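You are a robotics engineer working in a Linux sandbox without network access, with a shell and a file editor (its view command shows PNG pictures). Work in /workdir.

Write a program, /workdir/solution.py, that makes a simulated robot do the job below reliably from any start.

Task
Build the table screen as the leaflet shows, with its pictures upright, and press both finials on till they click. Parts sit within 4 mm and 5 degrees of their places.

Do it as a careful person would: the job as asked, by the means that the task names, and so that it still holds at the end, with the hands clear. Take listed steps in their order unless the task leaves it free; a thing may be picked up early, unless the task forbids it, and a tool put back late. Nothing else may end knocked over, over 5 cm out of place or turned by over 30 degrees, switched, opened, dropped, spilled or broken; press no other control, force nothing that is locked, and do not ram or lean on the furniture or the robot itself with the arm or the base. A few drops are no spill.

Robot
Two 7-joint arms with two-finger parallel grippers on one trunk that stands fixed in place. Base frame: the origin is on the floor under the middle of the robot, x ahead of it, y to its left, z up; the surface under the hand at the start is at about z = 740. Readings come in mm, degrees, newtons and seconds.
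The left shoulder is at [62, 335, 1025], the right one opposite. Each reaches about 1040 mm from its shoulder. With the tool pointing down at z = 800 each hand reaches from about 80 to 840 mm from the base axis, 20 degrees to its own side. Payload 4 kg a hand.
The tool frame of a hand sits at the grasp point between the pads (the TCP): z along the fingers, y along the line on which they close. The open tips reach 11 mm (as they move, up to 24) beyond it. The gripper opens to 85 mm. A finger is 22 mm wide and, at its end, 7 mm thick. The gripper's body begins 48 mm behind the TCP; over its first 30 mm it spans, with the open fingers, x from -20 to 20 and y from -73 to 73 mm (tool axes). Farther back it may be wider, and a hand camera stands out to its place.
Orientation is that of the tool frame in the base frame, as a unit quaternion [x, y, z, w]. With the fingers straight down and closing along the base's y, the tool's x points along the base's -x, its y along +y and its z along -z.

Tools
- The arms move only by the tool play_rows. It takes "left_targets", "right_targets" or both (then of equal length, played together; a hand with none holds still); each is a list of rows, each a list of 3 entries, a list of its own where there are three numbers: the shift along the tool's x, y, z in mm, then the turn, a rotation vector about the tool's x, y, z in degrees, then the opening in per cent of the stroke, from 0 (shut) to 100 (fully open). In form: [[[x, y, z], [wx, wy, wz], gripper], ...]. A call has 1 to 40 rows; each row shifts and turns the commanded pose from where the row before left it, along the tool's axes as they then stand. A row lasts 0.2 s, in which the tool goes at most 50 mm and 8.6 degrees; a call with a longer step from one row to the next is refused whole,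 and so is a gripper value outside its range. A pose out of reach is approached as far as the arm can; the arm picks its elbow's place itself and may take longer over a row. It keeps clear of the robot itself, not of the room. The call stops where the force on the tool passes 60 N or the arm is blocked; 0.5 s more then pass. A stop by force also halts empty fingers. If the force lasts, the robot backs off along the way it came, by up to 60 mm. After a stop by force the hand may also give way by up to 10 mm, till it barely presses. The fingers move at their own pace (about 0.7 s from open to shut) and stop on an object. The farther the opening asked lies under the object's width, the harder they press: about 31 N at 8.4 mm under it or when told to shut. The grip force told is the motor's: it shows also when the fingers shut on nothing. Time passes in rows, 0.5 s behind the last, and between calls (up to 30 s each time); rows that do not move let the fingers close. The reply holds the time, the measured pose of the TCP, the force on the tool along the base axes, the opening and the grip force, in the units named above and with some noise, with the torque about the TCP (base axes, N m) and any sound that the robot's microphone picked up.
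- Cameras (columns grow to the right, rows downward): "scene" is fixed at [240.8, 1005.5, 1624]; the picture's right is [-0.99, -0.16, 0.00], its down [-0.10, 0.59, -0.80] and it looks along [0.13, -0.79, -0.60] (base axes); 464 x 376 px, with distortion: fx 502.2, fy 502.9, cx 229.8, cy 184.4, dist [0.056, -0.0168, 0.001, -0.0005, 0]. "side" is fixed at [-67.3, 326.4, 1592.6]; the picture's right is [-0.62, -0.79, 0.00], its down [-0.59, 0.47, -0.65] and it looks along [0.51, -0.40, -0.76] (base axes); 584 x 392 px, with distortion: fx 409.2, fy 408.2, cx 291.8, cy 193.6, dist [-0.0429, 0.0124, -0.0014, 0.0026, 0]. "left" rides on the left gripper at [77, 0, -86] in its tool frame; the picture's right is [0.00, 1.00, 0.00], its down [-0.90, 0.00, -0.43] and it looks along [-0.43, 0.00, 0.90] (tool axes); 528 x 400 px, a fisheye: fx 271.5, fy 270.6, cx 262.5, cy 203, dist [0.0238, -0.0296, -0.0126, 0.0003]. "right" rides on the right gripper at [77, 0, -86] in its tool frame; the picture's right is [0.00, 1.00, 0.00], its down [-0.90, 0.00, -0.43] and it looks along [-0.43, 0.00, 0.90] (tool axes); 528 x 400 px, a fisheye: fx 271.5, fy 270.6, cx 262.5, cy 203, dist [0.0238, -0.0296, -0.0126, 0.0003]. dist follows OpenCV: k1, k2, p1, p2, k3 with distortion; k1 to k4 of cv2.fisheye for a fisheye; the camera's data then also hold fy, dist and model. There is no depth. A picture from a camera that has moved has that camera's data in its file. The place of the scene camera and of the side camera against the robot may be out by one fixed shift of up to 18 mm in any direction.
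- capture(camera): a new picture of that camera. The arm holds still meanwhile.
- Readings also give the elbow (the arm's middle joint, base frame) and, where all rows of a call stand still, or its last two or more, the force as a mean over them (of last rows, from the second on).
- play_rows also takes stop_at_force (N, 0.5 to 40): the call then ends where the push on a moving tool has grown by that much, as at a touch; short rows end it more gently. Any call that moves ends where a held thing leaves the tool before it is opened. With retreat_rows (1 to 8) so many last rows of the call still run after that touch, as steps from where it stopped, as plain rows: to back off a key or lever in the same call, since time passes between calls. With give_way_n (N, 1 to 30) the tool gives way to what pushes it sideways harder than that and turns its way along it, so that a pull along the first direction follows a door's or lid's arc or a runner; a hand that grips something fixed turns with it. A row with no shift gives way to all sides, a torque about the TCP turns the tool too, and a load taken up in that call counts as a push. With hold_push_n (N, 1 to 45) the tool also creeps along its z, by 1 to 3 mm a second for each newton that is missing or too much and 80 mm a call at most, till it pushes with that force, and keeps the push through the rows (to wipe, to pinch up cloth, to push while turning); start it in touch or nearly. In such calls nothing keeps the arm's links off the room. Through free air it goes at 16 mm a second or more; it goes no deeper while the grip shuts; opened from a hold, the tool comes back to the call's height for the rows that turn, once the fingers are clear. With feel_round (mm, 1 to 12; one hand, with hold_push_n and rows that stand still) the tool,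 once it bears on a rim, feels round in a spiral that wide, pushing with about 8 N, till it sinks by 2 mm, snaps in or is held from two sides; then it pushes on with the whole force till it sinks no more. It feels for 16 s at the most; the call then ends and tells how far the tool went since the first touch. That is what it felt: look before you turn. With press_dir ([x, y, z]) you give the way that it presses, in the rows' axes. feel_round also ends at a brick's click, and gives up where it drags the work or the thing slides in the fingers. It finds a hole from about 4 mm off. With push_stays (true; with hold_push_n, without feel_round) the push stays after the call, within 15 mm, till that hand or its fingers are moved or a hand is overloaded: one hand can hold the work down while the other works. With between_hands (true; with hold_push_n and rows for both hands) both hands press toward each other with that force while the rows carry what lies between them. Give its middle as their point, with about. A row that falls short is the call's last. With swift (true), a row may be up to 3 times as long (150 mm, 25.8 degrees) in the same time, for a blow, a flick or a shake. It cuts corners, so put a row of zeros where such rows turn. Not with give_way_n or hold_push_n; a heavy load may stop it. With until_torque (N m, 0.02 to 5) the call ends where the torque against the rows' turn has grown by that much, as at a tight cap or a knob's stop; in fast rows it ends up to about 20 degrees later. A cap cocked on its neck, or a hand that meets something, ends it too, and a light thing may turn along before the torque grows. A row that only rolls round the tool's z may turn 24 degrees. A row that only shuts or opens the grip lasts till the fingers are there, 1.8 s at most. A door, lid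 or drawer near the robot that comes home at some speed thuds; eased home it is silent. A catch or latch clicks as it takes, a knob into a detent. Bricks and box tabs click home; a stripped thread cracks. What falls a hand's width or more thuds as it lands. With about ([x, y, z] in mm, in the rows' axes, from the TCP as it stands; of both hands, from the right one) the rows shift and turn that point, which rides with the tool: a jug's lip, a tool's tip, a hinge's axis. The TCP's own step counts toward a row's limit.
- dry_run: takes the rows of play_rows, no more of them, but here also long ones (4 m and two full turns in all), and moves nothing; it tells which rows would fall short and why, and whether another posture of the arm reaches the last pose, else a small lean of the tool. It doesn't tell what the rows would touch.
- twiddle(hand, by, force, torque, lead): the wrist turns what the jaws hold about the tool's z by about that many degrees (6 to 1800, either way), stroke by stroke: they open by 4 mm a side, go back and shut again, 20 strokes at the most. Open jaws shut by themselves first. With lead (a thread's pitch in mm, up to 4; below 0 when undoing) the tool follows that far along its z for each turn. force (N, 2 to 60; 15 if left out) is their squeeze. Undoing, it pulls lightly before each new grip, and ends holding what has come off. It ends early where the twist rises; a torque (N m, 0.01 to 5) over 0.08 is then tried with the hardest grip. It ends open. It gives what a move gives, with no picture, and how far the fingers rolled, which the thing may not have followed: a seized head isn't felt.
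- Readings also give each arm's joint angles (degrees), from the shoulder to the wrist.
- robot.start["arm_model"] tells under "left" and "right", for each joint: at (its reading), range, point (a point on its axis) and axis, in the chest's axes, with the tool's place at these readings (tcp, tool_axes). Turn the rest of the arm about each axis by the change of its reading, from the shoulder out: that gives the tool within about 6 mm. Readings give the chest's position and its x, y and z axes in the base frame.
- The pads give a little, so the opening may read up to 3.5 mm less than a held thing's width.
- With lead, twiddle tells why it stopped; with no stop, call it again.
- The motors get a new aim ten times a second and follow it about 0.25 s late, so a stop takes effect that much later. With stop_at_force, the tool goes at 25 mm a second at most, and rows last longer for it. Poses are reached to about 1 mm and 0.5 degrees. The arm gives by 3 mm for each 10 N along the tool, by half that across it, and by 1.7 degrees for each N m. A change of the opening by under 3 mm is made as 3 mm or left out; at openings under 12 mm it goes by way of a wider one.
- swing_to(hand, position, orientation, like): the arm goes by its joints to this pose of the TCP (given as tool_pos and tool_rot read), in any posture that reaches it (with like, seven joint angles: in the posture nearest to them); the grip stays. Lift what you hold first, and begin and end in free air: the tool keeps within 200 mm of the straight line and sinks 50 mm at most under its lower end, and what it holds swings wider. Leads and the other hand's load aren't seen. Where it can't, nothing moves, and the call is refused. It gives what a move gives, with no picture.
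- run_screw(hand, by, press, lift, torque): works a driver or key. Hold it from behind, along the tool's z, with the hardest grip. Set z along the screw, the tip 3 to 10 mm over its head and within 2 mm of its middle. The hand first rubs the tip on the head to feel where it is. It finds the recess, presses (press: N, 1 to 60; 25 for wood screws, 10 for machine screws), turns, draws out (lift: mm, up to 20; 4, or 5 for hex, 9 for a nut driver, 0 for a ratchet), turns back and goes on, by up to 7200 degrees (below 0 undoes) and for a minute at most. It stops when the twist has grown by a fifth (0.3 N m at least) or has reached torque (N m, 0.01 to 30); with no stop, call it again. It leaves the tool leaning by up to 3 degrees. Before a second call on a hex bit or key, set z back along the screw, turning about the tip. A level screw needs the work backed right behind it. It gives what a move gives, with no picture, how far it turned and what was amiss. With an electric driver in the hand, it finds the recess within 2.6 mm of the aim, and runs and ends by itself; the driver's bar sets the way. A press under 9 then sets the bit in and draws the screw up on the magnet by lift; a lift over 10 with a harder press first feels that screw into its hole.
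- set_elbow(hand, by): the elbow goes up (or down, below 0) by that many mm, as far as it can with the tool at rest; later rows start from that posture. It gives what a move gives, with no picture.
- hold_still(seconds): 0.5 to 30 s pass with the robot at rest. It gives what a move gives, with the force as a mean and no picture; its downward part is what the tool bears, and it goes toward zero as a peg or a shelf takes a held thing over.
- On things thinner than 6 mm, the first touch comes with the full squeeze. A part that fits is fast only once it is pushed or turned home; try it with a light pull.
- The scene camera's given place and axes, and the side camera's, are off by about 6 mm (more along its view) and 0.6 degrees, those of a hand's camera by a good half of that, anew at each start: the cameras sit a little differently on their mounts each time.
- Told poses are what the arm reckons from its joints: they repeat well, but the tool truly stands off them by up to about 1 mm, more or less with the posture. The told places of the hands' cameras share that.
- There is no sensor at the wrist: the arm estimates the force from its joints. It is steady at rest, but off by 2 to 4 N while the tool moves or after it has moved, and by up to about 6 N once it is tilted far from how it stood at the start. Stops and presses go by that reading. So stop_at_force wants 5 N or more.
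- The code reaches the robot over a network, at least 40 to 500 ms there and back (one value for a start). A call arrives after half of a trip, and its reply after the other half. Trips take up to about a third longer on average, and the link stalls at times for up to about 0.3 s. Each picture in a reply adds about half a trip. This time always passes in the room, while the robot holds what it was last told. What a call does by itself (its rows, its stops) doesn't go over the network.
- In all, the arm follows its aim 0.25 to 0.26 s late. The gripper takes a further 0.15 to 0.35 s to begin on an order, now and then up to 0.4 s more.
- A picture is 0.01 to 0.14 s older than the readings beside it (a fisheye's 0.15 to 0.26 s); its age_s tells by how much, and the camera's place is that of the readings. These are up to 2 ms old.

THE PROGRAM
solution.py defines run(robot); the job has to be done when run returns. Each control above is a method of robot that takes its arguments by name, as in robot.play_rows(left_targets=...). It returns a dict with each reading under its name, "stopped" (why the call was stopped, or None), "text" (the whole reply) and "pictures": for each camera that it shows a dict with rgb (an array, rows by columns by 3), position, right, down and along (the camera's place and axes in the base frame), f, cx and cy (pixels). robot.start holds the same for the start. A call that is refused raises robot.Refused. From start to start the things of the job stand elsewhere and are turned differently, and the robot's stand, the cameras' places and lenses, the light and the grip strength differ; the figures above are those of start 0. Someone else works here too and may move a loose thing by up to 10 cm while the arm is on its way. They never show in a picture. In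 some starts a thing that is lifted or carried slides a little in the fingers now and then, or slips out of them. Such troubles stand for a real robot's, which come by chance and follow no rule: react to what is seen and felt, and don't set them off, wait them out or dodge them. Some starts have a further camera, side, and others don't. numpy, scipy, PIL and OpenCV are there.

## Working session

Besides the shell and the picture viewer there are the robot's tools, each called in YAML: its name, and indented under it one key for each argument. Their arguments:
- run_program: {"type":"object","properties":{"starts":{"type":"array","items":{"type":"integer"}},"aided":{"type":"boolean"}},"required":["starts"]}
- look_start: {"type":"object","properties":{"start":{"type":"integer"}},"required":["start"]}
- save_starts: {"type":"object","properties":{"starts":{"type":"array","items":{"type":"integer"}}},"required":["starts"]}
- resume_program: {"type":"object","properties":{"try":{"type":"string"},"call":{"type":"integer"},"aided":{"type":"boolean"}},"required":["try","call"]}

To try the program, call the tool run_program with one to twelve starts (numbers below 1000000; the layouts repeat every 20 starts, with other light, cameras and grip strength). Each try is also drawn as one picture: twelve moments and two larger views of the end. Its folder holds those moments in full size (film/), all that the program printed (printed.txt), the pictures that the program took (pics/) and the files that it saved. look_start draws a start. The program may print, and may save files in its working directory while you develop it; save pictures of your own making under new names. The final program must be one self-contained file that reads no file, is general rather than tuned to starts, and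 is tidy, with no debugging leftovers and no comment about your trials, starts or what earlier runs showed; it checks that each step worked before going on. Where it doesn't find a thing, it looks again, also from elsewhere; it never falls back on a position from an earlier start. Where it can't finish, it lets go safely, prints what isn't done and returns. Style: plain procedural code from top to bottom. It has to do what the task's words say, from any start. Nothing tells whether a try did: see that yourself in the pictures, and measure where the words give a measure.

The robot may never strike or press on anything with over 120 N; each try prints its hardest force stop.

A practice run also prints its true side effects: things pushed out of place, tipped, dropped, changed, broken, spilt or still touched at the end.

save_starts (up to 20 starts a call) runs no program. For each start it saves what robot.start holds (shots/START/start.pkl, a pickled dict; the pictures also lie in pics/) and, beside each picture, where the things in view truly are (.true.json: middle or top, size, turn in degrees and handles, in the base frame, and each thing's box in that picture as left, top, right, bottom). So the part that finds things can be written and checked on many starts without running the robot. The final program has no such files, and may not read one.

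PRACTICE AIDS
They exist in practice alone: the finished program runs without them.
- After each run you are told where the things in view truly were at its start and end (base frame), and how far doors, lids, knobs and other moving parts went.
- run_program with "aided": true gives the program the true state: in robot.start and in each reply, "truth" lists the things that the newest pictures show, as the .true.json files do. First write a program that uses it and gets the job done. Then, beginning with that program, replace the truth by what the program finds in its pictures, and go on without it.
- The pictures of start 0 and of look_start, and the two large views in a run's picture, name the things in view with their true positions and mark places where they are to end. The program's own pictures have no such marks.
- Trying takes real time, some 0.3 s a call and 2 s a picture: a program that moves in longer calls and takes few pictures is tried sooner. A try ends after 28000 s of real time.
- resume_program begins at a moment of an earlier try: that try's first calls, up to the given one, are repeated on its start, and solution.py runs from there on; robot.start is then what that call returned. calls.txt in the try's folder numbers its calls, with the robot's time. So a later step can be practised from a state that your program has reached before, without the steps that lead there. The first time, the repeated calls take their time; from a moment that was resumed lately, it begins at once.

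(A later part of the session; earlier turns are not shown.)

run_program:
  starts: [80,81,82,84,85,87,88,91,92,95,96,99]
  aided: true

```text
start 80: the program ran to its end; ended at 1488 s after 494 calls; force stops 0; side effects: none; picture: runs/025_start80/film.png
truly, at the start (base frame, mm): screen base middle [389.0, -7.0, 756.0], turned -127.0 degrees; carved brace middle [415.0, -182.0, 789.0], turned -90.0 degrees; carved brace middle [414.0, -244.0, 789.0], turned -90.0 degrees; carved brace middle [414.0, -306.0, 789.0], turned -90.0 degrees; carved brace middle [414.0, -368.0, 789.0], turned -90.0 degrees; grooved post middle [503.0, -225.0, 851.0], turned 180.0 degrees; grooved post middle [502.0, -325.0, 851.0], turned 180.0 degrees; narrow panel middle [466.0, 300.0, 769.0], turned -91.0 degrees; middle rail middle [406.0, 301.0, 756.0], turned -91.0 degrees; plum blossom panel middle [536.0, 298.0, 801.0], turned -91.0 degrees; top rail middle [336.0, 278.0, 767.0], turned 69.0 degrees; brass finial middle [340.0, -290.0, 758.0], turned 74.0 degrees; brass finial middle [539.0, -268.0, 758.0], turned -62.0 degrees; post board middle [433.0, -275.0, 755.0], turned -90.0 degrees; panel board middle [441.0, 300.0, 751.0], turned -91.0 degrees; screen leaflet middle [776.0, -10.0, 873.0], turned -71.0 degrees
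truly, at the end (base frame, mm): screen base middle [389.0, -7.0, 756.0], turned -127.0 degrees; carved brace middle [367.0, -91.0, 798.0], turned -127.0 degrees; carved brace middle [314.0, -51.0, 798.0], turned 54.0 degrees; carved brace middle [467.0, -360.0, 754.0], turned 147.0 degrees; carved brace middle [463.0, 37.0, 798.0], turned -127.0 degrees; grooved post middle [503.0, -225.0, 851.0], turned 180.0 degrees; grooved post middle [502.0, -325.0, 851.0], turned 180.0 degrees; narrow panel middle [466.0, 300.0, 769.0], turned -91.0 degrees; middle rail middle [406.0, 301.0, 756.0], turned -91.0 degrees; plum blossom panel middle [536.0, 298.0, 801.0], turned -91.0 degrees; top rail middle [336.0, 278.0, 767.0], turned 69.0 degrees; brass finial middle [343.0, -291.0, 758.0], turned -22.0 degrees; brass finial middle [535.0, -269.0, 758.0], turned -159.0 degrees; panel board middle [441.0, 300.0, 751.0], turned -91.0 degrees; post board middle [433.0, -275.0, 755.0], turned -90.0 degrees
DROP brace 0
Trying again: the brace slipped out of the right hand
Trying again: there is no way to take the brace
Trying again: there is no way to take the brace
Trying again: there is no way to take the brace
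Trying again: there is no way to take the brace
Trying again: there is no way to take the brace
Trying again: there is no way to take the brace
Trying again: there is no way to take the brace
Trying again: there is no way to take the brace
Trying again: there is no way to take the brace
Trying again: there is no way to take the brace
Not done: brace, post, post, narrow panel, middle rail, plum panel, top rail, finial, finial
real 1964 cpu 322 sim 1488.2

start 81: the program ran to its end; ended at 1337 s after 445 calls; force stops 0; side effects: sc brace3 on the floor; picture: runs/025_start81/film.png
truly, at the start (base frame, mm): screen base middle [329.0, 21.0, 756.0], turned -33.0 degrees; carved brace middle [406.0, -197.0, 789.0], turned -94.0 degrees; carved brace middle [402.0, -259.0, 789.0], turned -94.0 degrees; carved brace middle [398.0, -321.0, 789.0], turned -94.0 degrees; carved brace middle [393.0, -382.0, 789.0], turned -94.0 degrees; grooved post middle [491.0, -246.0, 851.0], turned 176.0 degrees; grooved post middle [484.0, -346.0, 851.0], turned 176.0 degrees; narrow panel middle [457.0, 366.0, 769.0], turned -96.0 degrees; middle rail middle [397.0, 373.0, 756.0], turned -96.0 degrees; plum blossom panel middle [526.0, 358.0, 801.0], turned -96.0 degrees; top rail middle [320.0, 290.0, 767.0], turned -85.0 degrees; brass finial middle [350.0, -190.0, 758.0], turned -109.0 degrees; brass finial middle [569.0, -291.0, 749.0], turned -156.0 degrees; post board middle [418.0, -291.0, 755.0], turned -94.0 degrees; panel board middle [432.0, 369.0, 751.0], turned -96.0 degrees; screen leaflet middle [775.0, 24.0, 873.0], turned -95.0 degrees
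truly, at the end (base frame, mm): screen base middle [329.0, 21.0, 756.0], turned -34.0 degrees; carved brace middle [414.0, 4.0, 798.0], turned -34.0 degrees; carved brace middle [377.0, -51.0, 798.0], turned 146.0 degrees; carved brace middle [281.0, 93.0, 798.0], turned -34.0 degrees; carved brace middle [367.0, -469.0, 5.0], turned -46.0 degrees; grooved post middle [491.0, -246.0, 851.0], turned 176.0 degrees; grooved post middle [484.0, -346.0, 851.0], turned 176.0 degrees; narrow panel middle [457.0, 366.0, 769.0], turned -96.0 degrees; middle rail middle [397.0, 373.0, 756.0], turned -96.0 degrees; plum blossom panel middle [526.0, 358.0, 801.0], turned -96.0 degrees; top rail middle [320.0, 290.0, 767.0], turned -85.0 degrees; brass finial middle [350.0, -194.0, 758.0], turned -93.0 degrees; brass finial middle [569.0, -291.0, 749.0], turned -156.0 degrees; panel board middle [432.0, 369.0, 751.0], turned -96.0 degrees; post board middle [418.0, -291.0, 755.0], turned -94.0 degrees
DROP brace 1
Trying again: the brace slipped out of the right hand
Trying again: the brace is no longer where it was
Trying again: no brace is to be seen
Trying again: there is no way to take the brace
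Trying again: the brace is no longer where it was
Trying again: there is no way to take the brace
Trying again: no brace is to be seen
Trying again: no brace is to be seen
Trying again: the brace is no longer where it was
Trying again: there is no way to take the brace
Not done: brace, post, post, narrow panel, middle rail, plum panel, top rail, finial, finial
real 2268 cpu 508 sim 1337.1

start 82: the program ran to its end; ended at 2842 s after 1129 calls; force stops 0; side effects: sc post0 was dropped, not set down; sc apron was dropped, not set down; sc picture was dropped, not set down; picture: runs/025_start82/film.png
truly, at the start (base frame, mm): screen base middle [336.0, 67.0, 756.0], turned -164.0 degrees; carved brace middle [428.0, -233.0, 789.0], turned -100.0 degrees; carved brace middle [418.0, -294.0, 789.0], turned -100.0 degrees; carved brace middle [407.0, -355.0, 789.0], turned -100.0 degrees; carved brace middle [396.0, -416.0, 789.0], turned -100.0 degrees; grooved post middle [508.0, -290.0, 851.0], turned 170.0 degrees; grooved post middle [491.0, -389.0, 851.0], turned 170.0 degrees; narrow panel middle [457.0, 332.0, 769.0], turned -89.0 degrees; middle rail middle [397.0, 369.0, 756.0], turned 70.0 degrees; plum blossom panel middle [527.0, 333.0, 801.0], turned -89.0 degrees; top rail middle [332.0, 330.0, 767.0], turned -89.0 degrees; brass finial middle [482.0, -441.0, 758.0], turned 104.0 degrees; brass finial middle [481.0, -244.0, 758.0], turned 160.0 degrees; post board middle [431.0, -327.0, 755.0], turned -100.0 degrees; screen leaflet middle [750.0, -67.0, 873.0], turned -110.0 degrees; panel board middle [432.0, 332.0, 751.0], turned -89.0 degrees
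truly, at the end (base frame, mm): screen base middle [336.0, 67.0, 756.0], turned -164.0 degrees; carved brace middle [269.0, 13.0, 798.0], turned -164.0 degrees; carved brace middle [250.0, 76.0, 798.0], turned 16.0 degrees; carved brace middle [422.0, 58.0, 798.0], turned -164.0 degrees; carved brace middle [403.0, 121.0, 798.0], turned 16.0 degrees; grooved post middle [413.0, 89.0, 854.0], turned -164.0 degrees; grooved post middle [259.0, 45.0, 854.0], turned 17.0 degrees; narrow panel middle [336.0, 67.0, 793.0], turned 17.0 degrees; middle rail middle [335.0, 66.0, 820.0], turned -164.0 degrees; plum blossom panel middle [450.0, 280.0, 766.0], turned -168.0 degrees; top rail middle [331.0, 330.0, 767.0], turned -89.0 degrees; brass finial middle [478.0, -442.0, 758.0], turned -160.0 degrees; brass finial middle [480.0, -248.0, 758.0], turned -104.0 degrees; post board middle [430.0, -328.0, 755.0], turned -100.0 degrees; panel board middle [431.0, 332.0, 751.0], turned -89.0 degrees
DROP brace lift
Trying again: the brace slipped out of the right hand
DROP brace lift
Trying again: the brace slipped out of the right hand
DROP brace 0.3
Trying again: the brace slipped out of the right hand
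DROP post 0.5
Trying again: the post slipped out of the right hand
DROP narrow panel 0.3
Trying again: the narrow panel slipped out of the left hand
Trying again: no narrow panel is to be seen
Trying again: no narrow panel is to be seen
Trying again: no narrow panel is to be seen
Trying again: the narrow panel has slid in the fingers
Trying again: the narrow panel has slid in the fingers
DROP middle rail 1
Trying again: the middle rail slipped out of the left hand
DROP plum panel 0.3
Trying again: the plum panel slipped out of the left hand
Trying again: there is no way to take the plum panel
Trying again: there is no way to take the plum panel
Trying again: there is no way to take the plum panel
Trying again: there is no way to take the plum panel
Trying again: there is no way to take the plum panel
Trying again: there is no way to take the plum panel
Trying again: there is no way to take the plum panel
Trying again: there is no way to take the plum panel
Trying again: there is no way to take the plum panel
Not done: plum panel, top rail, finial, finial
real 3161 cpu 531 sim 2842.3

start 84: the program ran to its end; ended at 1629 s after 795 calls; force stops 0; side effects: none; picture: runs/025_start84/film.png
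truly, at the start (base frame, mm): screen base middle [479.0, 102.0, 756.0], turned -102.0 degrees; carved brace middle [468.0, -188.0, 789.0], turned -88.0 degrees; carved brace middle [470.0, -250.0, 789.0], turned -88.0 degrees; carved brace middle [473.0, -312.0, 789.0], turned -88.0 degrees; carved brace middle [475.0, -374.0, 789.0], turned -88.0 degrees; grooved post middle [558.0, -228.0, 851.0], turned -178.0 degrees; grooved post middle [562.0, -328.0, 851.0], turned -178.0 degrees; narrow panel middle [506.0, 415.0, 769.0], turned -88.0 degrees; middle rail middle [456.0, 330.0, 756.0], turned -84.0 degrees; plum blossom panel middle [575.0, 417.0, 801.0], turned -88.0 degrees; top rail middle [381.0, 411.0, 767.0], turned -88.0 degrees; brass finial middle [619.0, -214.0, 751.0], turned -37.0 degrees; brass finial middle [385.0, -249.0, 758.0], turned -8.0 degrees; post board middle [490.0, -280.0, 755.0], turned -88.0 degrees; screen leaflet middle [796.0, 44.0, 873.0], turned -103.0 degrees
truly, at the end (base frame, mm): screen base middle [478.0, 102.0, 756.0], turned -101.0 degrees; carved brace middle [495.0, 17.0, 798.0], turned -101.0 degrees; carved brace middle [430.0, 30.0, 798.0], turned 79.0 degrees; carved brace middle [526.0, 174.0, 798.0], turned -101.0 degrees; carved brace middle [461.0, 187.0, 798.0], turned 79.0 degrees; grooved post middle [463.0, 24.0, 854.0], turned 79.0 degrees; grooved post middle [494.0, 181.0, 854.0], turned -101.0 degrees; narrow panel middle [478.0, 102.0, 793.0], turned 79.0 degrees; middle rail middle [478.0, 103.0, 820.0], turned -101.0 degrees; plum blossom panel middle [479.0, 103.0, 879.0], turned 79.0 degrees; top rail middle [478.0, 103.0, 951.0], turned 79.0 degrees; brass finial middle [494.0, 184.0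, 960.0], turned -160.0 degrees; brass finial middle [462.0, 20.0, 960.0], turned -103.0 degrees; panel board middle [472.0, 413.0, 751.0], turned -88.0 degrees; post board middle [490.0, -280.0, 755.0], turned -88.0 degrees
DROP brace 0
Trying again: the brace slipped out of the right hand
DROP post lift
Trying again: the post has slid in the fingers
Trying again: the narrow panel slipped out of the left hand
Trying again: the plum panel slipped out of the left hand
DROP finial 0
Trying again: the finial slipped out of the right hand
The screen is built.
real 2183 cpu 272 sim 1629.1

start 85: the program ran to its end; ended at 2529 s after 1039 calls; force stops 0; side effects: none; picture: runs/025_start85/film.png
truly, at the start (base frame, mm): screen base middle [498.0, 10.0, 756.0], turned 15.0 degrees; carved brace middle [486.0, -240.0, 789.0], turned -97.0 degrees; carved brace middle [478.0, -302.0, 789.0], turned -97.0 degrees; carved brace middle [470.0, -363.0, 789.0], turned -97.0 degrees; carved brace middle [463.0, -425.0, 789.0], turned -97.0 degrees; grooved post middle [568.0, -294.0, 851.0], turned 173.0 degrees; grooved post middle [556.0, -393.0, 851.0], turned 173.0 degrees; narrow panel middle [509.0, 379.0, 769.0], turned -86.0 degrees; middle rail middle [450.0, 422.0, 756.0], turned 71.0 degrees; plum blossom panel middle [579.0, 384.0, 801.0], turned -86.0 degrees; top rail middle [385.0, 242.0, 765.0], turned 12.0 degrees; brass finial middle [648.0, -315.0, 749.0], turned -168.0 degrees; brass finial middle [515.0, -379.0, 758.0], turned 146.0 degrees; post board middle [492.0, -335.0, 755.0], turned -97.0 degrees; panel board middle [484.0, 377.0, 751.0], turned -86.0 degrees
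truly, at the end (base frame, mm): screen base middle [498.0, 10.0, 756.0], turned 15.0 degrees; carved brace middle [430.0, -43.0, 798.0], turned -165.0 degrees; carved brace middle [413.0, 21.0, 798.0], turned 15.0 degrees; carved brace middle [584.0, -2.0, 798.0], turned -165.0 degrees; carved brace middle [567.0, 63.0, 798.0], turned 15.0 degrees; grooved post middle [421.0, -11.0, 854.0], turned 16.0 degrees; grooved post middle [576.0, 30.0, 854.0], turned -165.0 degrees; narrow panel middle [499.0, 10.0, 793.0], turned -165.0 degrees; middle rail middle [499.0, 10.0, 820.0], turned -165.0 degrees; plum blossom panel middle [499.0, 10.0, 879.0], turned -165.0 degrees; top rail middle [498.0, 10.0, 951.0], turned 15.0 degrees; brass finial middle [418.0, -12.0, 960.0], turned 130.0 degrees; brass finial middle [579.0, 31.0, 960.0], turned -99.0 degrees; panel board middle [484.0, 377.0, 751.0], turned -86.0 degrees; post board middle [492.0, -335.0, 755.0], turned -97.0 degrees
DROP brace 0
Trying again: the brace slipped out of the right hand
DROP post lift
Trying again: the post has slid in the fingers
Trying again: the post does not find its way in
Trying again: the right hand did not arrive: stopped in row 6 (right hand): the force on the tool changed by as much as was asked; the commanded pose now lies on the row's line, as far along as the tool got
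Trying again: the right hand did not arrive: stopped in row 7 (right hand): the force on the tool changed by as much as was asked; the commanded pose now lies on the row's line, as far along as the tool got
DROP post 0
Trying again: the post slipped out of the right hand
DROP narrow panel lift
Trying again: the narrow panel slipped out of the left hand
Trying again: the narrow panel slipped out of the left hand
Trying again: the left hand holds 0 mm, which is not the narrow panel
Trying again: the right hand did not arrive: out of reach
Trying again: the right hand did not arrive: out of reach
Trying again: the right hand did not arrive: out of reach
Trying again: the right hand did not arrive: out of reach
The screen is built.
real 2846 cpu 351 sim 2528.6

start 87: the program ran to its end; ended at 1615 s after 615 calls; force stops 0; side effects: none; picture: runs/025_start87/film.png
truly, at the start (base frame, mm): screen base middle [438.0, -20.0, 756.0], turned -63.0 degrees; carved brace middle [477.0, -227.0, 789.0], turned -90.0 degrees; carved brace middle [477.0, -289.0, 789.0], turned -90.0 degrees; carved brace middle [477.0, -351.0, 789.0], turned -90.0 degrees; carved brace middle [477.0, -413.0, 789.0], turned -90.0 degrees; grooved post middle [565.0, -270.0, 851.0], turned -180.0 degrees; grooved post middle [565.0, -370.0, 851.0], turned -180.0 degrees; narrow panel middle [515.0, 345.0, 769.0], turned -100.0 degrees; middle rail middle [456.0, 356.0, 756.0], turned -100.0 degrees; plum blossom panel middle [584.0, 333.0, 801.0], turned -100.0 degrees; top rail middle [411.0, 319.0, 767.0], turned -104.0 degrees; brass finial middle [376.0, -362.0, 758.0], turned -86.0 degrees; brass finial middle [559.0, -211.0, 758.0], turned -28.0 degrees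; panel board middle [491.0, 350.0, 751.0], turned -100.0 degrees; post board middle [495.0, -320.0, 755.0], turned -90.0 degrees; screen leaflet middle [794.0, -97.0, 873.0], turned -72.0 degrees
truly, at the end (base frame, mm): screen base middle [438.0, -20.0, 756.0], turned -63.0 degrees; carved brace middle [503.0, -76.0, 798.0], turned -63.0 degrees; carved brace middle [445.0, -106.0, 798.0], turned 117.0 degrees; carved brace middle [431.0, 67.0, 798.0], turned -63.0 degrees; carved brace middle [372.0, 37.0, 798.0], turned 117.0 degrees; grooved post middle [474.0, -91.0, 854.0], turned 117.0 degrees; grooved post middle [402.0, 52.0, 854.0], turned 27.0 degrees; narrow panel middle [527.0, 238.0, 769.0], turned -90.0 degrees; middle rail middle [456.0, 356.0, 756.0], turned -100.0 degrees; plum blossom panel middle [584.0, 333.0, 801.0], turned -100.0 degrees; top rail middle [411.0, 319.0, 767.0], turned -104.0 degrees; brass finial middle [380.0, -362.0, 758.0], turned 9.0 degrees; brass finial middle [571.0, -156.0, 749.0], turned -106.0 degrees; panel board middle [491.0, 350.0, 751.0], turned -100.0 degrees; post board middle [495.0, -320.0, 755.0], turned -90.0 degrees
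DROP brace lift
Trying again: the brace slipped out of the right hand
Trying again: the brace has slid in the fingers
DROP post 0.3
Trying again: the post slipped out of the right hand
Trying again: the narrow panel slipped out of the left hand
Trying again: no narrow panel is to be seen
Trying again: no narrow panel is to be seen
Trying again: no narrow panel is to be seen
Trying again: no narrow panel is to be seen
Trying again: there is no way to take the narrow panel
Trying again: no narrow panel is to be seen
Trying again: there is no way to take the narrow panel
Trying again: no narrow panel is to be seen
Trying again: there is no way to take the narrow panel
Not done: narrow panel, middle rail, plum panel, top rail, finial, finial
real 2172 cpu 338 sim 1614.8

start 88: the program ran to its end; ended at 1953 s after 798 calls; force stops 0; side effects: none; picture: runs/025_start88/film.png
truly, at the start (base frame, mm): screen base middle [389.0, 112.0, 756.0], turned 16.0 degrees; carved brace middle [478.0, -99.0, 789.0], turned -106.0 degrees; carved brace middle [461.0, -159.0, 789.0], turned -106.0 degrees; carved brace middle [443.0, -218.0, 789.0], turned -106.0 degrees; carved brace middle [426.0, -278.0, 789.0], turned -106.0 degrees; grooved post middle [551.0, -165.0, 851.0], turned 164.0 degrees; grooved post middle [523.0, -261.0, 851.0], turned 164.0 degrees; narrow panel middle [520.0, 414.0, 769.0], turned -109.0 degrees; middle rail middle [460.0, 326.0, 756.0], turned 71.0 degrees; plum blossom panel middle [586.0, 391.0, 801.0], turned -109.0 degrees; top rail middle [423.0, 523.0, 767.0], turned -98.0 degrees; brass finial middle [371.0, -149.0, 758.0], turned 161.0 degrees; brass finial middle [397.0, -68.0, 758.0], turned -31.0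 degrees; post board middle [470.0, -194.0, 755.0], turned -106.0 degrees; panel board middle [497.0, 423.0, 751.0], turned -109.0 degrees; screen leaflet middle [806.0, 157.0, 873.0], turned -85.0 degrees
truly, at the end (base frame, mm): screen base middle [389.0, 112.0, 756.0], turned 17.0 degrees; carved brace middle [322.0, 57.0, 798.0], turned -164.0 degrees; carved brace middle [456.0, 166.0, 798.0], turned 17.0 degrees; carved brace middle [303.0, 121.0, 798.0], turned 17.0 degrees; carved brace middle [475.0, 103.0, 798.0], turned -163.0 degrees; grooved post middle [312.0, 89.0, 855.0], turned 16.0 degrees; grooved post middle [465.0, 135.0, 855.0], turned -163.0 degrees; narrow panel middle [389.0, 112.0, 793.0], turned -164.0 degrees; middle rail middle [389.0, 111.0, 820.0], turned -163.0 degrees; plum blossom panel middle [389.0, 111.0, 879.0], turned -163.0 degrees; top rail middle [389.0, 111.0, 951.0], turned -163.0 degrees; brass finial middle [309.0, 88.0, 960.0], turned -81.0 degrees; brass finial middle [468.0, 136.0, 960.0], turned -157.0 degrees; panel board middle [496.0, 423.0, 751.0], turned -109.0 degrees; post board middle [470.0, -194.0, 755.0], turned -106.0 degrees
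DROP brace lift
Trying again: the brace slipped out of the right hand
DROP brace 0.3
Trying again: the brace slipped out of the right hand
DROP narrow panel 0
Trying again: the narrow panel slipped out of the left hand
DROP middle rail lift
Trying again: the middle rail slipped out of the left hand
DROP plum panel lift
Trying again: the plum panel slipped out of the left hand
DROP finial 0.5
Trying again: the finial slipped out of the right hand
The screen is built.
real 2257 cpu 268 sim 1953.1

start 91: the program ran to its end; ended at 2414 s after 914 calls; force stops 0; side effects: sc picture was dropped, not set down; sc post0 was dropped, not set down; sc post1 was dropped, not set down; picture: runs/025_start91/film.png
truly, at the start (base frame, mm): screen base middle [464.0, 44.0, 756.0], turned 15.0 degrees; carved brace middle [458.0, -187.0, 789.0], turned -84.0 degrees; carved brace middle [464.0, -249.0, 789.0], turned -84.0 degrees; carved brace middle [471.0, -310.0, 789.0], turned -84.0 degrees; carved brace middle [477.0, -372.0, 789.0], turned -84.0 degrees; grooved post middle [550.0, -220.0, 851.0], turned -174.0 degrees; grooved post middle [560.0, -320.0, 851.0], turned -174.0 degrees; narrow panel middle [515.0, 333.0, 769.0], turned -101.0 degrees; middle rail middle [456.0, 345.0, 756.0], turned -101.0 degrees; plum blossom panel middle [584.0, 320.0, 801.0], turned -101.0 degrees; top rail middle [389.0, 390.0, 767.0], turned -101.0 degrees; brass finial middle [495.0, -94.0, 749.0], turned -67.0 degrees; brass finial middle [601.0, -336.0, 758.0], turned 81.0 degrees; post board middle [486.0, -277.0, 755.0], turned -84.0 degrees; panel board middle [491.0, 338.0, 751.0], turned -101.0 degrees
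truly, at the end (base frame, mm): screen base middle [464.0, 44.0, 756.0], turned 15.0 degrees; carved brace middle [395.0, -8.0, 798.0], turned -165.0 degrees; carved brace middle [378.0, 56.0, 798.0], turned 15.0 degrees; carved brace middle [533.0, 96.0, 798.0], turned 15.0 degrees; carved brace middle [550.0, 33.0, 798.0], turned -165.0 degrees; grooved post middle [386.0, 24.0, 854.0], turned 15.0 degrees; grooved post middle [541.0, 64.0, 855.0], turned -165.0 degrees; narrow panel middle [465.0, 44.0, 793.0], turned 15.0 degrees; middle rail middle [464.0, 44.0, 820.0], turned -166.0 degrees; plum blossom panel middle [506.0, 136.0, 791.0], turned 105.0 degrees; top rail middle [388.0, 390.0, 767.0], turned -101.0 degrees; brass finial middle [493.0, -87.0, 749.0], turned 101.0 degrees; brass finial middle [597.0, -336.0, 758.0], turned 177.0 degrees; panel board middle [491.0, 338.0, 751.0], turned -101.0 degrees; post board middle [486.0, -277.0, 755.0], turned -84.0 degrees
DROP brace 0
Trying again: the brace slipped out of the right hand
DROP brace 0.5
Trying again: the brace slipped out of the right hand
DROP post 0
Trying again: the post slipped out of the right hand
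DROP post 0.7
Trying again: the post slipped out of the right hand
DROP plum panel 0.3
Trying again: the plum panel slipped out of the left hand
Trying again: there is no way to take the plum panel
Trying again: there is no way to take the plum panel
Trying again: there is no way to take the plum panel
Trying again: there is no way to take the plum panel
Trying again: there is no way to take the plum panel
Trying again: there is no way to take the plum panel
Trying again: there is no way to take the plum panel
Trying again: there is no way to take the plum panel
Trying again: there is no way to take the plum panel
Not done: plum panel, top rail, finial, finial
real 2620 cpu 396 sim 2413.8

start 92: the program ran to its end; ended at 1529 s after 610 calls; force stops 0; side effects: none; picture: runs/025_start92/film.png
truly, at the start (base frame, mm): screen base middle [454.0, 5.0, 756.0], turned -30.0 degrees; carved brace middle [527.0, -227.0, 789.0], turned -90.0 degrees; carved brace middle [527.0, -289.0, 789.0], turned -90.0 degrees; carved brace middle [527.0, -351.0, 789.0], turned -90.0 degrees; carved brace middle [527.0, -413.0, 789.0], turned -90.0 degrees; grooved post middle [615.0, -270.0, 851.0], turned -180.0 degrees; grooved post middle [615.0, -370.0, 851.0], turned -180.0 degrees; narrow panel middle [571.0, 288.0, 769.0], turned -91.0 degrees; middle rail middle [511.0, 289.0, 756.0], turned -91.0 degrees; plum blossom panel middle [641.0, 287.0, 801.0], turned -91.0 degrees; top rail middle [382.0, 231.0, 751.0], turned 97.0 degrees; brass finial middle [444.0, -208.0, 758.0], turned 165.0 degrees; brass finial middle [411.0, -426.0, 749.0], turned 118.0 degrees; post board middle [545.0, -320.0, 755.0], turned -90.0 degrees; panel board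 middle [546.0, 288.0, 751.0], turned -91.0 degrees
truly, at the end (base frame, mm): screen base middle [455.0, 5.0, 756.0], turned -30.0 degrees; carved brace middle [540.0, -7.0, 798.0], turned -30.0 degrees; carved brace middle [507.0, -64.0, 798.0], turned 150.0 degrees; carved brace middle [402.0, 74.0, 798.0], turned -30.0 degrees; carved brace middle [369.0, 17.0, 798.0], turned 150.0 degrees; grooved post middle [385.0, 45.0, 854.0], turned -30.0 degrees; grooved post middle [524.0, -35.0, 854.0], turned 150.0 degrees; narrow panel middle [507.0, 83.0, 760.0], turned -49.0 degrees; middle rail middle [511.0, 289.0, 756.0], turned -91.0 degrees; plum blossom panel middle [641.0, 287.0, 801.0], turned -91.0 degrees; top rail middle [382.0, 231.0, 751.0], turned 97.0 degrees; brass finial middle [443.0, -212.0, 758.0], turned -101.0 degrees; brass finial middle [411.0, -426.0, 749.0], turned 118.0 degrees; post board middle [545.0, -320.0, 755.0], turned -90.0 degrees; panel board middle [546.0, 288.0, 751.0], turned -91.0 degrees
DROP post 0
Trying again: the post slipped out of the right hand
DROP narrow panel 0.7
Trying again: the narrow panel slipped out of the left hand
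Trying again: the narrow panel is no longer where it was
Trying again: no narrow panel is to be seen
Trying again: no narrow panel is to be seen
Trying again: the narrow panel is no longer where it was
Trying again: there is no way to take the narrow panel
Trying again: no narrow panel is to be seen
Trying again: the narrow panel is no longer where it was
Trying again: no narrow panel is to be seen
Trying again: no narrow panel is to be seen
Not done: narrow panel, middle rail, plum panel, top rail, finial, finial
real 2128 cpu 322 sim 1529.3

start 95: the program ran to its end; ended at 1291 s after 412 calls; force stops 0; side effects: none; picture: runs/025_start95/film.png
truly, at the start (base frame, mm): screen base middle [453.0, 18.0, 756.0], turned -49.0 degrees; carved brace middle [413.0, -195.0, 789.0], turned -95.0 degrees; carved brace middle [407.0, -257.0, 789.0], turned -95.0 degrees; carved brace middle [402.0, -318.0, 789.0], turned -95.0 degrees; carved brace middle [396.0, -380.0, 789.0], turned -95.0 degrees; grooved post middle [497.0, -245.0, 851.0], turned 175.0 degrees; grooved post middle [488.0, -345.0, 851.0], turned 175.0 degrees; narrow panel middle [469.0, 418.0, 769.0], turned -112.0 degrees; middle rail middle [423.0, 371.0, 756.0], turned -111.0 degrees; plum blossom panel middle [534.0, 392.0, 801.0], turned -112.0 degrees; top rail middle [313.0, 417.0, 767.0], turned -117.0 degrees; brass finial middle [459.0, -224.0, 758.0], turned 67.0 degrees; brass finial middle [336.0, -119.0, 749.0], turned -127.0 degrees; post board middle [423.0, -289.0, 755.0], turned -95.0 degrees; screen leaflet middle [743.0, 60.0, 873.0], turned -83.0 degrees; panel board middle [446.0, 428.0, 751.0], turned -112.0 degrees
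truly, at the end (base frame, mm): screen base middle [453.0, 18.0, 756.0], turned -49.0 degrees; carved brace middle [530.0, -20.0, 798.0], turned -49.0 degrees; carved brace middle [504.0, -83.0, 763.0], turned 141.0 degrees; carved brace middle [402.0, -318.0, 789.0], turned -95.0 degrees; carved brace middle [396.0, -380.0, 789.0], turned -95.0 degrees; grooved post middle [497.0, -246.0, 851.0], turned 175.0 degrees; grooved post middle [488.0, -345.0, 851.0], turned 175.0 degrees; narrow panel middle [469.0, 418.0, 769.0], turned -112.0 degrees; middle rail middle [423.0, 371.0, 756.0], turned -111.0 degrees; plum blossom panel middle [534.0, 392.0, 801.0], turned -112.0 degrees; top rail middle [313.0, 417.0, 767.0], turned -117.0 degrees; brass finial middle [462.0, -226.0, 758.0], turned -29.0 degrees; brass finial middle [336.0, -119.0, 749.0], turned -127.0 degrees; panel board middle [446.0, 428.0, 751.0], turned -112.0 degrees; post board middle [423.0, -289.0, 755.0], turned -95.0 degrees
DROP brace 0.7
Trying again: the brace slipped out of the right hand
Trying again: there is no way to take the brace
Trying again: there is no way to take the brace
Trying again: there is no way to take the brace
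Trying again: there is no way to take the brace
Trying again: there is no way to take the brace
Trying again: there is no way to take the brace
Trying again: there is no way to take the brace
Trying again: there is no way to take the brace
Trying again: there is no way to take the brace
Not done: brace, brace, brace, post, post, narrow panel, middle rail, plum panel, top rail, finial, finial
real 1854 cpu 355 sim 1290.7

start 96: the program ran to its end; ended at 1807 s after 835 calls; force stops 0; side effects: sc post0 was dropped, not set down; sc picture was dropped, not set down; sc crest was dropped, not set down; picture: runs/025_start96/film.png
truly, at the start (base frame, mm): screen base middle [528.0, -31.0, 756.0], turned -76.0 degrees; carved brace middle [571.0, -227.0, 789.0], turned -92.0 degrees; carved brace middle [568.0, -289.0, 789.0], turned -92.0 degrees; carved brace middle [566.0, -351.0, 789.0], turned -92.0 degrees; carved brace middle [563.0, -413.0, 789.0], turned -92.0 degrees; grooved post middle [658.0, -274.0, 851.0], turned 178.0 degrees; grooved post middle [654.0, -374.0, 851.0], turned 178.0 degrees; narrow panel middle [614.0, 368.0, 769.0], turned -81.0 degrees; middle rail middle [555.0, 358.0, 756.0], turned -81.0 degrees; plum blossom panel middle [683.0, 379.0, 801.0], turned -81.0 degrees; top rail middle [464.0, 420.0, 767.0], turned -72.0 degrees; brass finial middle [694.0, -327.0, 758.0], turned -45.0 degrees; brass finial middle [481.0, -421.0, 758.0], turned -38.0 degrees; post board middle [586.0, -321.0, 755.0], turned -92.0 degrees; panel board middle [590.0, 364.0, 751.0], turned -81.0 degrees
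truly, at the end (base frame, mm): screen base middle [528.0, -31.0, 756.0], turned -76.0 degrees; carved brace middle [476.0, 38.0, 798.0], turned 104.0 degrees; carved brace middle [580.0, -101.0, 798.0], turned -75.0 degrees; carved brace middle [516.0, -117.0, 798.0], turned 104.0 degrees; carved brace middle [540.0, 54.0, 798.0], turned -76.0 degrees; grooved post middle [548.0, -109.0, 855.0], turned 104.0 degrees; grooved post middle [508.0, 46.0, 855.0], turned -75.0 degrees; narrow panel middle [528.0, -32.0, 793.0], turned -76.0 degrees; middle rail middle [528.0, -32.0, 820.0], turned -76.0 degrees; plum blossom panel middle [528.0, -32.0, 879.0], turned -76.0 degrees; top rail middle [528.0, -32.0, 951.0], turned -76.0 degrees; brass finial middle [549.0, -112.0, 960.0], turned -111.0 degrees; brass finial middle [507.0, 49.0, 960.0], turned 156.0 degrees; panel board middle [585.0, 363.0, 751.0], turned -81.0 degrees; post board middle [586.0, -321.0, 755.0], turned -92.0 degrees
DROP brace 0.3
Trying again: the brace slipped out of the right hand
Trying again: there is no way to take the brace
DROP post 0
Trying again: the post slipped out of the right hand
DROP narrow panel lift
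Trying again: the narrow panel slipped out of the left hand
DROP plum panel 0
Trying again: the plum panel slipped out of the left hand
DROP top rail 0
Trying again: the top rail slipped out of the left hand
The screen is built.
real 2188 cpu 275 sim 1806.9

start 99: the program ran to its end; ended at 1494 s after 645 calls; force stops 0; side effects: none; picture: runs/025_start99/film.png
truly, at the start (base frame, mm): screen base middle [387.0, -110.0, 756.0], turned 121.0 degrees; carved brace middle [450.0, -301.0, 789.0], turned -88.0 degrees; carved brace middle [452.0, -363.0, 789.0], turned -88.0 degrees; carved brace middle [454.0, -425.0, 789.0], turned -88.0 degrees; carved brace middle [456.0, -487.0, 789.0], turned -88.0 degrees; grooved post middle [540.0, -341.0, 851.0], turned -178.0 degrees; grooved post middle [543.0, -441.0, 851.0], turned -178.0 degrees; narrow panel middle [521.0, 274.0, 769.0], turned -87.0 degrees; middle rail middle [507.0, 150.0, 755.0], turned 167.0 degrees; plum blossom panel middle [591.0, 278.0, 801.0], turned -87.0 degrees; top rail middle [396.0, 268.0, 767.0], turned -87.0 degrees; brass finial middle [568.0, -282.0, 758.0], turned 102.0 degrees; brass finial middle [348.0, -235.0, 749.0], turned -53.0 degrees; post board middle [471.0, -394.0, 755.0], turned -88.0 degrees; screen leaflet middle [776.0, -124.0, 873.0], turned -85.0 degrees; panel board middle [496.0, 273.0, 751.0], turned -87.0 degrees
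truly, at the end (base frame, mm): screen base middle [387.0, -110.0, 756.0], turned 121.0 degrees; carved brace middle [317.0, -58.0, 798.0], turned 121.0 degrees; carved brace middle [374.0, -24.0, 798.0], turned -59.0 degrees; carved brace middle [399.0, -195.0, 798.0], turned 121.0 degrees; carved brace middle [456.0, -161.0, 798.0], turned -59.0 degrees; grooved post middle [346.0, -41.0, 854.0], turned -60.0 degrees; grooved post middle [428.0, -178.0, 854.0], turned 121.0 degrees; narrow panel middle [387.0, -110.0, 793.0], turned -59.0 degrees; middle rail middle [387.0, -110.0, 820.0], turned -59.0 degrees; plum blossom panel middle [387.0, -109.0, 879.0], turned 121.0 degrees; top rail middle [387.0, -109.0, 951.0], turned 121.0 degrees; brass finial middle [429.0, -181.0, 960.0], turned -67.0 degrees; brass finial middle [344.0, -38.0, 960.0], turned -44.0 degrees; post board middle [471.0, -393.0, 755.0], turned -88.0 degrees; panel board middle [496.0, 273.0, 751.0], turned -87.0 degrees
DROP post 0
Trying again: the post slipped out of the right hand
DROP narrow panel lift
Trying again: the narrow panel slipped out of the left hand
DROP middle rail lift
Trying again: the middle rail slipped out of the left hand
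DROP top rail 1
Trying again: the top rail slipped out of the left hand
The screen is built.
real 1808 cpu 195 sim 1493.5
```

```bash
cd /workdir; export OMP_NUM_THREADS=1; cat > tools/t21.py <<'E'
import sys,glob,pickle,re,os,numpy as np
n=0
for d in sorted(glob.glob('runs/0[12]*_*')):
    if not os.path.exists(d+'/notes.txt') or not os.path.exists(d+'/log.pkl'): continue
    N=open(d+'/notes.txt').read().split('\n'); L=None; g=None; dropped=False
    for l in N:
        mm=re.match(r'\[(\d+) t(\d+)\] (.*)',l)
        if not mm: continue
        i=int(mm[1]); s=mm[3]
        if s.startswith('grip '): g=i; dropped=False; n+=1
        if s.startswith('DROP'): dropped=True
        if 'fit_part TROUBLE' in s and 'slipped out' in s and not dropped and g:
            L=L or pickle.load(open(d+'/log.pkl','rb')); h='left' if 'left' in s else 'right'
            P=[np.array(L[j][2][h+'_tool_pos']) for j in range(g,i+1) if isinstance(L[j][2],dict) and L[j][0]!='capture']
            print(d[5:],i,s[21:-25],L[i][0],'dt',round(L[i][2]['time_s']-L[g][2]['time_s'],1),'from grip',(P[-1]-P[0]).round(),'call start',(P[-2]-P[0]).round(),'grip',L[g][2][h+'_grip_force'])
print(n,'grips')
E
python3 tools/t21.py
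```

```text
017_start1 316 middle rail sli play_rows dt 1.8 from grip [ 0. -0. 26.] call start [0. 0. 0.] grip 33.5
017_start19 341 plum panel sli swing_to dt 6.9 from grip [ -2. -22. 265.] call start [  0.   0. 264.] grip 24.4
020_start29 287 narrow panel sli play_rows dt 2.3 from grip [ 0. -0. 36.] call start [0. 0. 0.] grip 23.5
020_start31 260 narrow panel sli play_rows dt 2.3 from grip [-0.  0. 42.] call start [0. 0. 0.] grip 29.1
023_start46 530 top rail sli play_rows dt 2.6 from grip [ 1. -0. 52.] call start [0. 0. 0.] grip 27.1
023_start53 1354 brace slip play_rows dt 3.0 from grip [ 0. -0. 55.] call start [0. 0. 0.] grip 43.5
024_start61 340 plum panel sli play_rows dt 2.2 from grip [ 0.  0. 39.] call start [0. 0. 0.] grip 32.9
024_start63 503 finial slip play_rows dt 1.8 from grip [ 1.  0. 28.] call start [0. 0. 0.] grip 25.8
024_start69 459 finial slip play_rows dt 2.5 from grip [ 0.  0. 49.] call start [0. 0. 0.] grip 23.8
024_start70 321 middle rail sli swing_to dt 9.7 from grip [ 62. -86. 273.] call start [  0.   0. 265.] grip 25.5
024_start70 804 middle rail sli play_rows dt 7.5 from grip [-0. -0. 26.] call start [ 0. -1. 46.] grip 26.2
024_start70 850 middle rail sli play_rows dt 5.3 from grip [  0.  -0. 200.] call start [ 0.  0. 56.] grip 25.5
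024_start70 978 top rail sli swing_to dt 8.7 from grip [ 48. -51. 214.] call start [  0.   0. 196.] grip 25.2
025_start84 321 narrow panel sli play_rows dt 9.3 from grip [ -0.  -0. 208.] call start [-0. -0. 55.] grip 32.6
025_start84 440 plum panel sli play_rows dt 5.4 from grip [  0.   0. 265.] call start [ 0.  0. 55.] grip 33.7
025_start85 589 narrow panel sli swing_to dt 10.9 from grip [  30. -146.  264.] call start [ -1.  -0. 266.] grip 21.2
025_start87 379 narrow panel sli swing_to dt 23.0 from grip [   6. -135.  264.] call start [ -0.  -0. 266.] grip 26.2
949 grips
```

```bash
cd /workdir; export OMP_NUM_THREADS=1; awk '/DROP post/{f=1} f' runs/025_start87/notes.txt | cut -c1-200 | head -60
```

```text
[265 t533] DROP post 0.3 [ 559. -231. 1191.]
[266 t535] stop: None ['heard: thud'] [[-0.2, 0.7, 1.3], [0.2, -0.4, 0.5]]
[268 t537] seat_part TROUBLE the post slipped out of the right hand
[268 t537] fit_part TROUBLE the post slipped out of the right hand
[294 t602] survey [('base', 0), ('brace', 0.87), ('brace', 0.85), ('brace', 0.87), ('brace', 0.9), ('post', 0.85), ('leaflet', 0.72), ('post boa', 0.83), ('panel bo', 0.85), ('plum pan', 0.89), ('narr
[303 t643] around - post 0.0 0.75 d [ -1.    0.2  -0.4   0.2  -0.3 -89.2] E[ 0.7 -1.  -0.7] y44.0 t94.2/94 
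[307 t653] close r post [0.83 0.04] 0.83 d [-0.2 -0.1 -0.8 -0.   0.  -0. ] E[ 0.3 -1.7 -0.7] y44.1 t94.2/94 
[311 t660] grip r post 20.0 cost 6.0
[326 t687] grip l post 20.0 cost 0.0
[329 t694] HAND OVER True
[332 t698] REFUSED swing_to it found no way there; nothing moved
[342 t729] meas l post 1.0 0.8 d [-0.3 -0.1  3.7 -0.2 -0.1 -0. ] E[0.5 0.6 0.4] y-89.9 t0.1/0 | base E[0.2 0.8 0.7] y-0.2 t0.0/0 p[-0.3 -0. ]
[347 t736] meas l post 1.0 0.73 d [-0.   0.   0.2  0.1  0.1  0. ] E[ 0.2  0.8 -0.2] y-89.9 t0.0/0 | base E[0.3 0.7 0.8] y-0.2 t0.0/0 p[-0.3  0. ]
[352 t743] meas l post 1.0 0.69 d [ 0.1 -0.3  1.3  0.4  0.1  0. ] E[0.1 0.1 0.5] y-89.9 t0.5/0 | base E[0.1 0.6 0.4] y-0.1 t0.0/0 p[-0.1 -0.1]
[357 t749] meas l post 1.0 0.63 d [ 0.1  0.3  0.3  0.6 -0.1 -0. ] E[0.4 0.2 1.4] y-90.0 t0.6/0 | base E[0.2 0.5 0.4] y-0.1 t0.0/0 p[-0.2 -0.1]
[365 t760] seat l post 0.0 0.66 d [-0.1 -0.3 -0.8 -0.  -0.1 -0.1] E[0.  0.  0.8] y-90.2 t0.0/0 | base E[0.1 0.7 0.9] y-0.2 t0.0/0 p[ 0. -0.] p[ 0. -0.]
[370 t770] close l narrow panel [0.74 0.08] 0.93 d [ 0.5  0.6  0.   0.  -0.   0.1] E[ 0.1  0.8 -0. ] y-0.3 t0.0/0 
[374 t776] grip l narrow panel 5.6 cost 1.0
[379 t799] stop: stopped (left hand): the held thing left the tool; the commanded pose is now the measured one ['heard: thud', 'stopped (left hand): the held thing left the tool; the commanded pose is
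[379 t799] seat_part TROUBLE the narrow panel slipped out of the left hand
[379 t799] fit_part TROUBLE the narrow panel slipped out of the left hand
[405 t856] survey [('base', 0), ('brace', 0.87), ('brace', 0.85), ('brace', 0.87), ('brace', 0.9), ('post', 0.85), ('post', 0.65), ('leaflet', 0.74), ('post boa', 0.88), ('panel bo', 0.85), ('plum pan
[405 t856] fit_part TROUBLE no narrow panel is to be seen
[431 t940] survey [('base', 0), ('brace', 0.87), ('brace', 0.85), ('brace', 0.87), ('brace', 0.9), ('post', 0.85), ('post', 0.65), ('leaflet', 0.78), ('post boa', 0.87), ('panel bo', 0.81), ('plum pan
[431 t940] fit_part TROUBLE no narrow panel is to be seen
[457 t1048] survey [('base', 0), ('brace', 0.87), ('brace', 0.85), ('brace', 0.87), ('brace', 0.9), ('post', 0.85), ('post', 0.65), ('leaflet', 0.73), ('post boa', 0.84), ('panel bo', 0.84), ('plum pa
[457 t1048] fit_part TROUBLE no narrow panel is to be seen
[483 t1132] survey [('base', 0), ('brace', 0.87), ('brace', 0.85), ('brace', 0.87), ('brace', 0.9), ('post', 0.85), ('post', 0.65), ('leaflet', 0.76), ('post boa', 0.86), ('panel bo', 0.85), ('plum pa
[483 t1132] fit_part TROUBLE no narrow panel is to be seen
[509 t1218] survey [('base', 0), ('brace', 0.87), ('brace', 0.85), ('brace', 0.87), ('brace', 0.9), ('post', 0.85), ('post', 0.65), ('leaflet', 0.76), ('post boa', 0.89), ('panel bo', 0.85), ('plum pa
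[509 t1218] around - narrow panel 0.0 0.65 d [ 0.  0. -0.  0.  0.  0.] E[61.4 92.9 53.1] y-12.7 t8.7/0 
[509 t1218] fit_part TROUBLE there is no way to take the narrow panel
[535 t1303] survey [('base', 0), ('brace', 0.87), ('brace', 0.85), ('brace', 0.87), ('brace', 0.9), ('post', 0.85), ('post', 0.65), ('leaflet', 0.77), ('post boa', 0.89), ('panel bo', 0.64), ('plum pa
[535 t1303] fit_part TROUBLE no narrow panel is to be seen
[561 t1411] survey [('base', 0), ('brace', 0.87), ('brace', 0.85), ('brace', 0.87), ('brace', 0.9), ('post', 0.85), ('post', 0.65), ('leaflet', 0.75), ('post boa', 0.85), ('panel bo', 0.84), ('plum pa
[561 t1411] around - narrow panel 0.0 0.48 d [-0.  0.  0. -0. -0. -0.] E[52.3 88.8 31.1] y-7.4 t31.4/0 
[561 t1411] fit_part TROUBLE there is no way to take the narrow panel
[587 t1496] survey [('base', 0), ('brace', 0.87), ('brace', 0.85), ('brace', 0.87), ('brace', 0.9), ('post', 0.85), ('post', 0.65), ('leaflet', 0.75), ('post boa', 0.87), ('panel bo', 0.66), ('plum pa
[587 t1496] fit_part TROUBLE no narrow panel is to be seen
[613 t1583] survey [('base', 0), ('brace', 0.87), ('brace', 0.85), ('brace', 0.87), ('brace', 0.9), ('post', 0.85), ('post', 0.65), ('leaflet', 0.75), ('post boa', 0.88), ('panel bo', 0.85), ('plum pa
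[613 t1583] around - narrow panel 0.0 0.45 d [ 0.  0.  0. -0. -0. -0.] E[53.8 94.7 33.8] y-8.0 t5.7/0 
[613 t1583] fit_part TROUBLE there is no way to take the narrow panel
```

View /workdir/runs/025_start87/film.png

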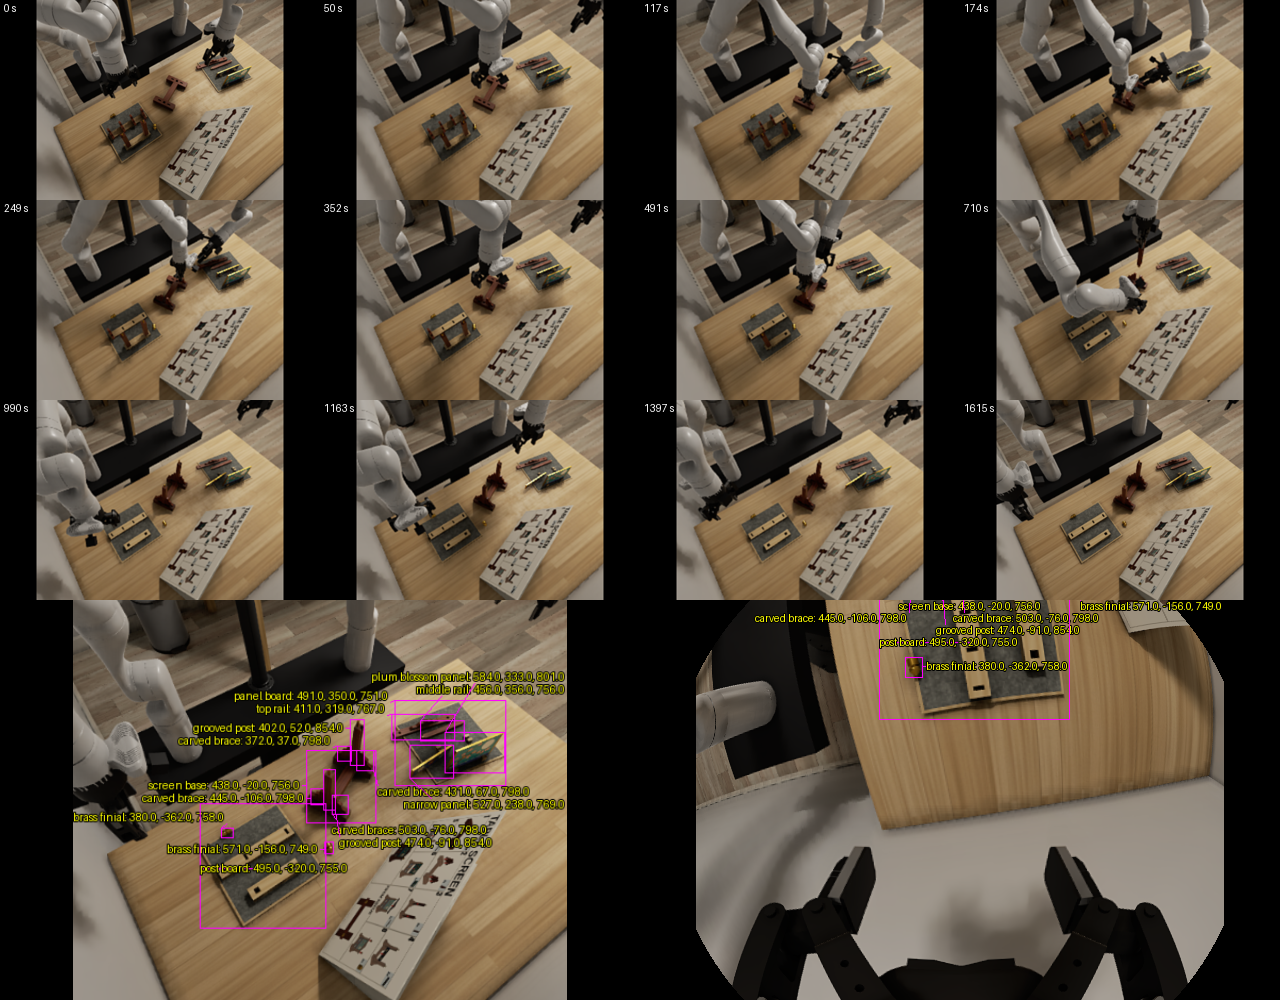

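```bash
cd /workdir; export OMP_NUM_THREADS=1; DRAW=1 python3 tools/t17.py 025_start87:303; grep -h "around - post" runs/02[35]*/notes.txt | cut -c1-170
```

```text
025_start87 294 post 1s moved [ 1.05 89.19] sh 0.75 E [ 0.7  -0.98 -0.69] tilt 94/94 up [-0.04  1.   -0.07]
[252 t512] around - post 0.0 0.52 d [ 0.  0.  0.  0. -0.  0.] E[205.3 310.7 -52.8] y121.3 t90.1/119 
[287 t610] around - post 0.0 0.56 d [ -67.5   19.3  -64.6 -102.2  141.   -15.5] E[128.4 254.3 -46.6] y154.7 t88.7/119 
[314 t705] around - post 0.0 0.53 d [ 0.  0. -0.  0. -0. -0.] E[133.8 242.6 -46.6] y157.2 t88.7/119 
[340 t790] around - post 0.0 0.52 d [ 0.  0.  0. -0. -0.  0.] E[207.4 309.7 -53.8] y120.2 t90.5/119 
[366 t877] around - post 0.0 0.51 d [ 0.  0.  0.  0. -0. -0.] E[208.5 311.3 -53.2] y120.1 t90.7/119 
[392 t950] around - post 0.0 0.53 d [-0. -0.  0.  0. -0. -0.] E[206.7 312.5 -53. ] y120.7 t89.0/119 
[418 t1050] around - post 0.0 0.56 d [ 0. -0.  0. -0.  0.  0.] E[137.3 198.8 -43.5] y-65.5 t91.8/119 
[444 t1132] around - post 0.0 0.52 d [ 0.  0.  0. -0. -0.  0.] E[138.9 198.6 -43.5] y-67.3 t91.8/119 
[470 t1216] around - post 0.0 0.51 d [0. 0. 0. 0. 0. 0.] E[153.  195.  -17.5] y20.6 t91.8/102 
[247 t456] around - post 0.0 0.6 d [ 0. -0.  0. -0.  0. -0.] E[  35.5  387.4 -104. ] y-178.3 t90.0/0 
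[273 t525] around - post 0.0 0.57 d [ 0.  0.  0. -0.  0.  0.] E[  34.2  385.8 -104. ] y-170.7 t90.0/0 
[299 t619] around - post 0.0 0.59 d [ 0. -0.  0.  0.  0. -0.] E[  17.6  341.3 -104. ] y173.1 t90.0/0 
[325 t691] around - post 0.0 0.6 d [ 0.  0. -0. -0. -0. -0.] E[  17.7  342.6 -104. ] y168.0 t90.0/0 
[351 t765] around - post 0.0 0.6 d [-0.  0.  0. -0. -0. -0.] E[  17.9  343.  -104. ] y166.4 t90.0/0 
[377 t836] around - post 0.0 0.53 d [ 0. -0.  0.  0. -0. -0.] E[  17.4  343.  -104. ] y168.5 t90.0/0 
[403 t931] around - post 0.0 0.57 d [ 0.  0. -0.  0. -0. -0.] E[  18.1  342.5 -103.6] y107.9 t85.9/0 
[429 t1002] around - post 0.0 0.58 d [ 0.  0.  0. -0.  0. -0.] E[  18.2  342.3 -103.6] y107.5 t85.9/0 
[455 t1076] around - post 0.0 0.57 d [ 0.  0.  0. -0. -0. -0.] E[  18.1  342.5 -103.6] y107.5 t85.9/0 
[447 t1007] around - post 0.0 0.74 d [  0.   -0.5   1.    0.6   0.6 -90. ] E[-0.8  1.2  0. ] y-0.5 t90.0/90 
[303 t643] around - post 0.0 0.75 d [ -1.    0.2  -0.4   0.2  -0.3 -89.2] E[ 0.7 -1.  -0.7] y44.0 t94.2/94 
[429 t1070] around - post 0.0 0.82 d [  0.    0.    1.1   0.6   0.6 -90. ] E[ 1.1  0.4 -0. ] y-0.3 t90.0/90 
[256 t498] around - post 0.0 0.77 d [-1.5  1.3  1.2 -0.6 -0.6 85.5] E[-0.5  0.1  1.4] y6.5 t93.2/93 
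```

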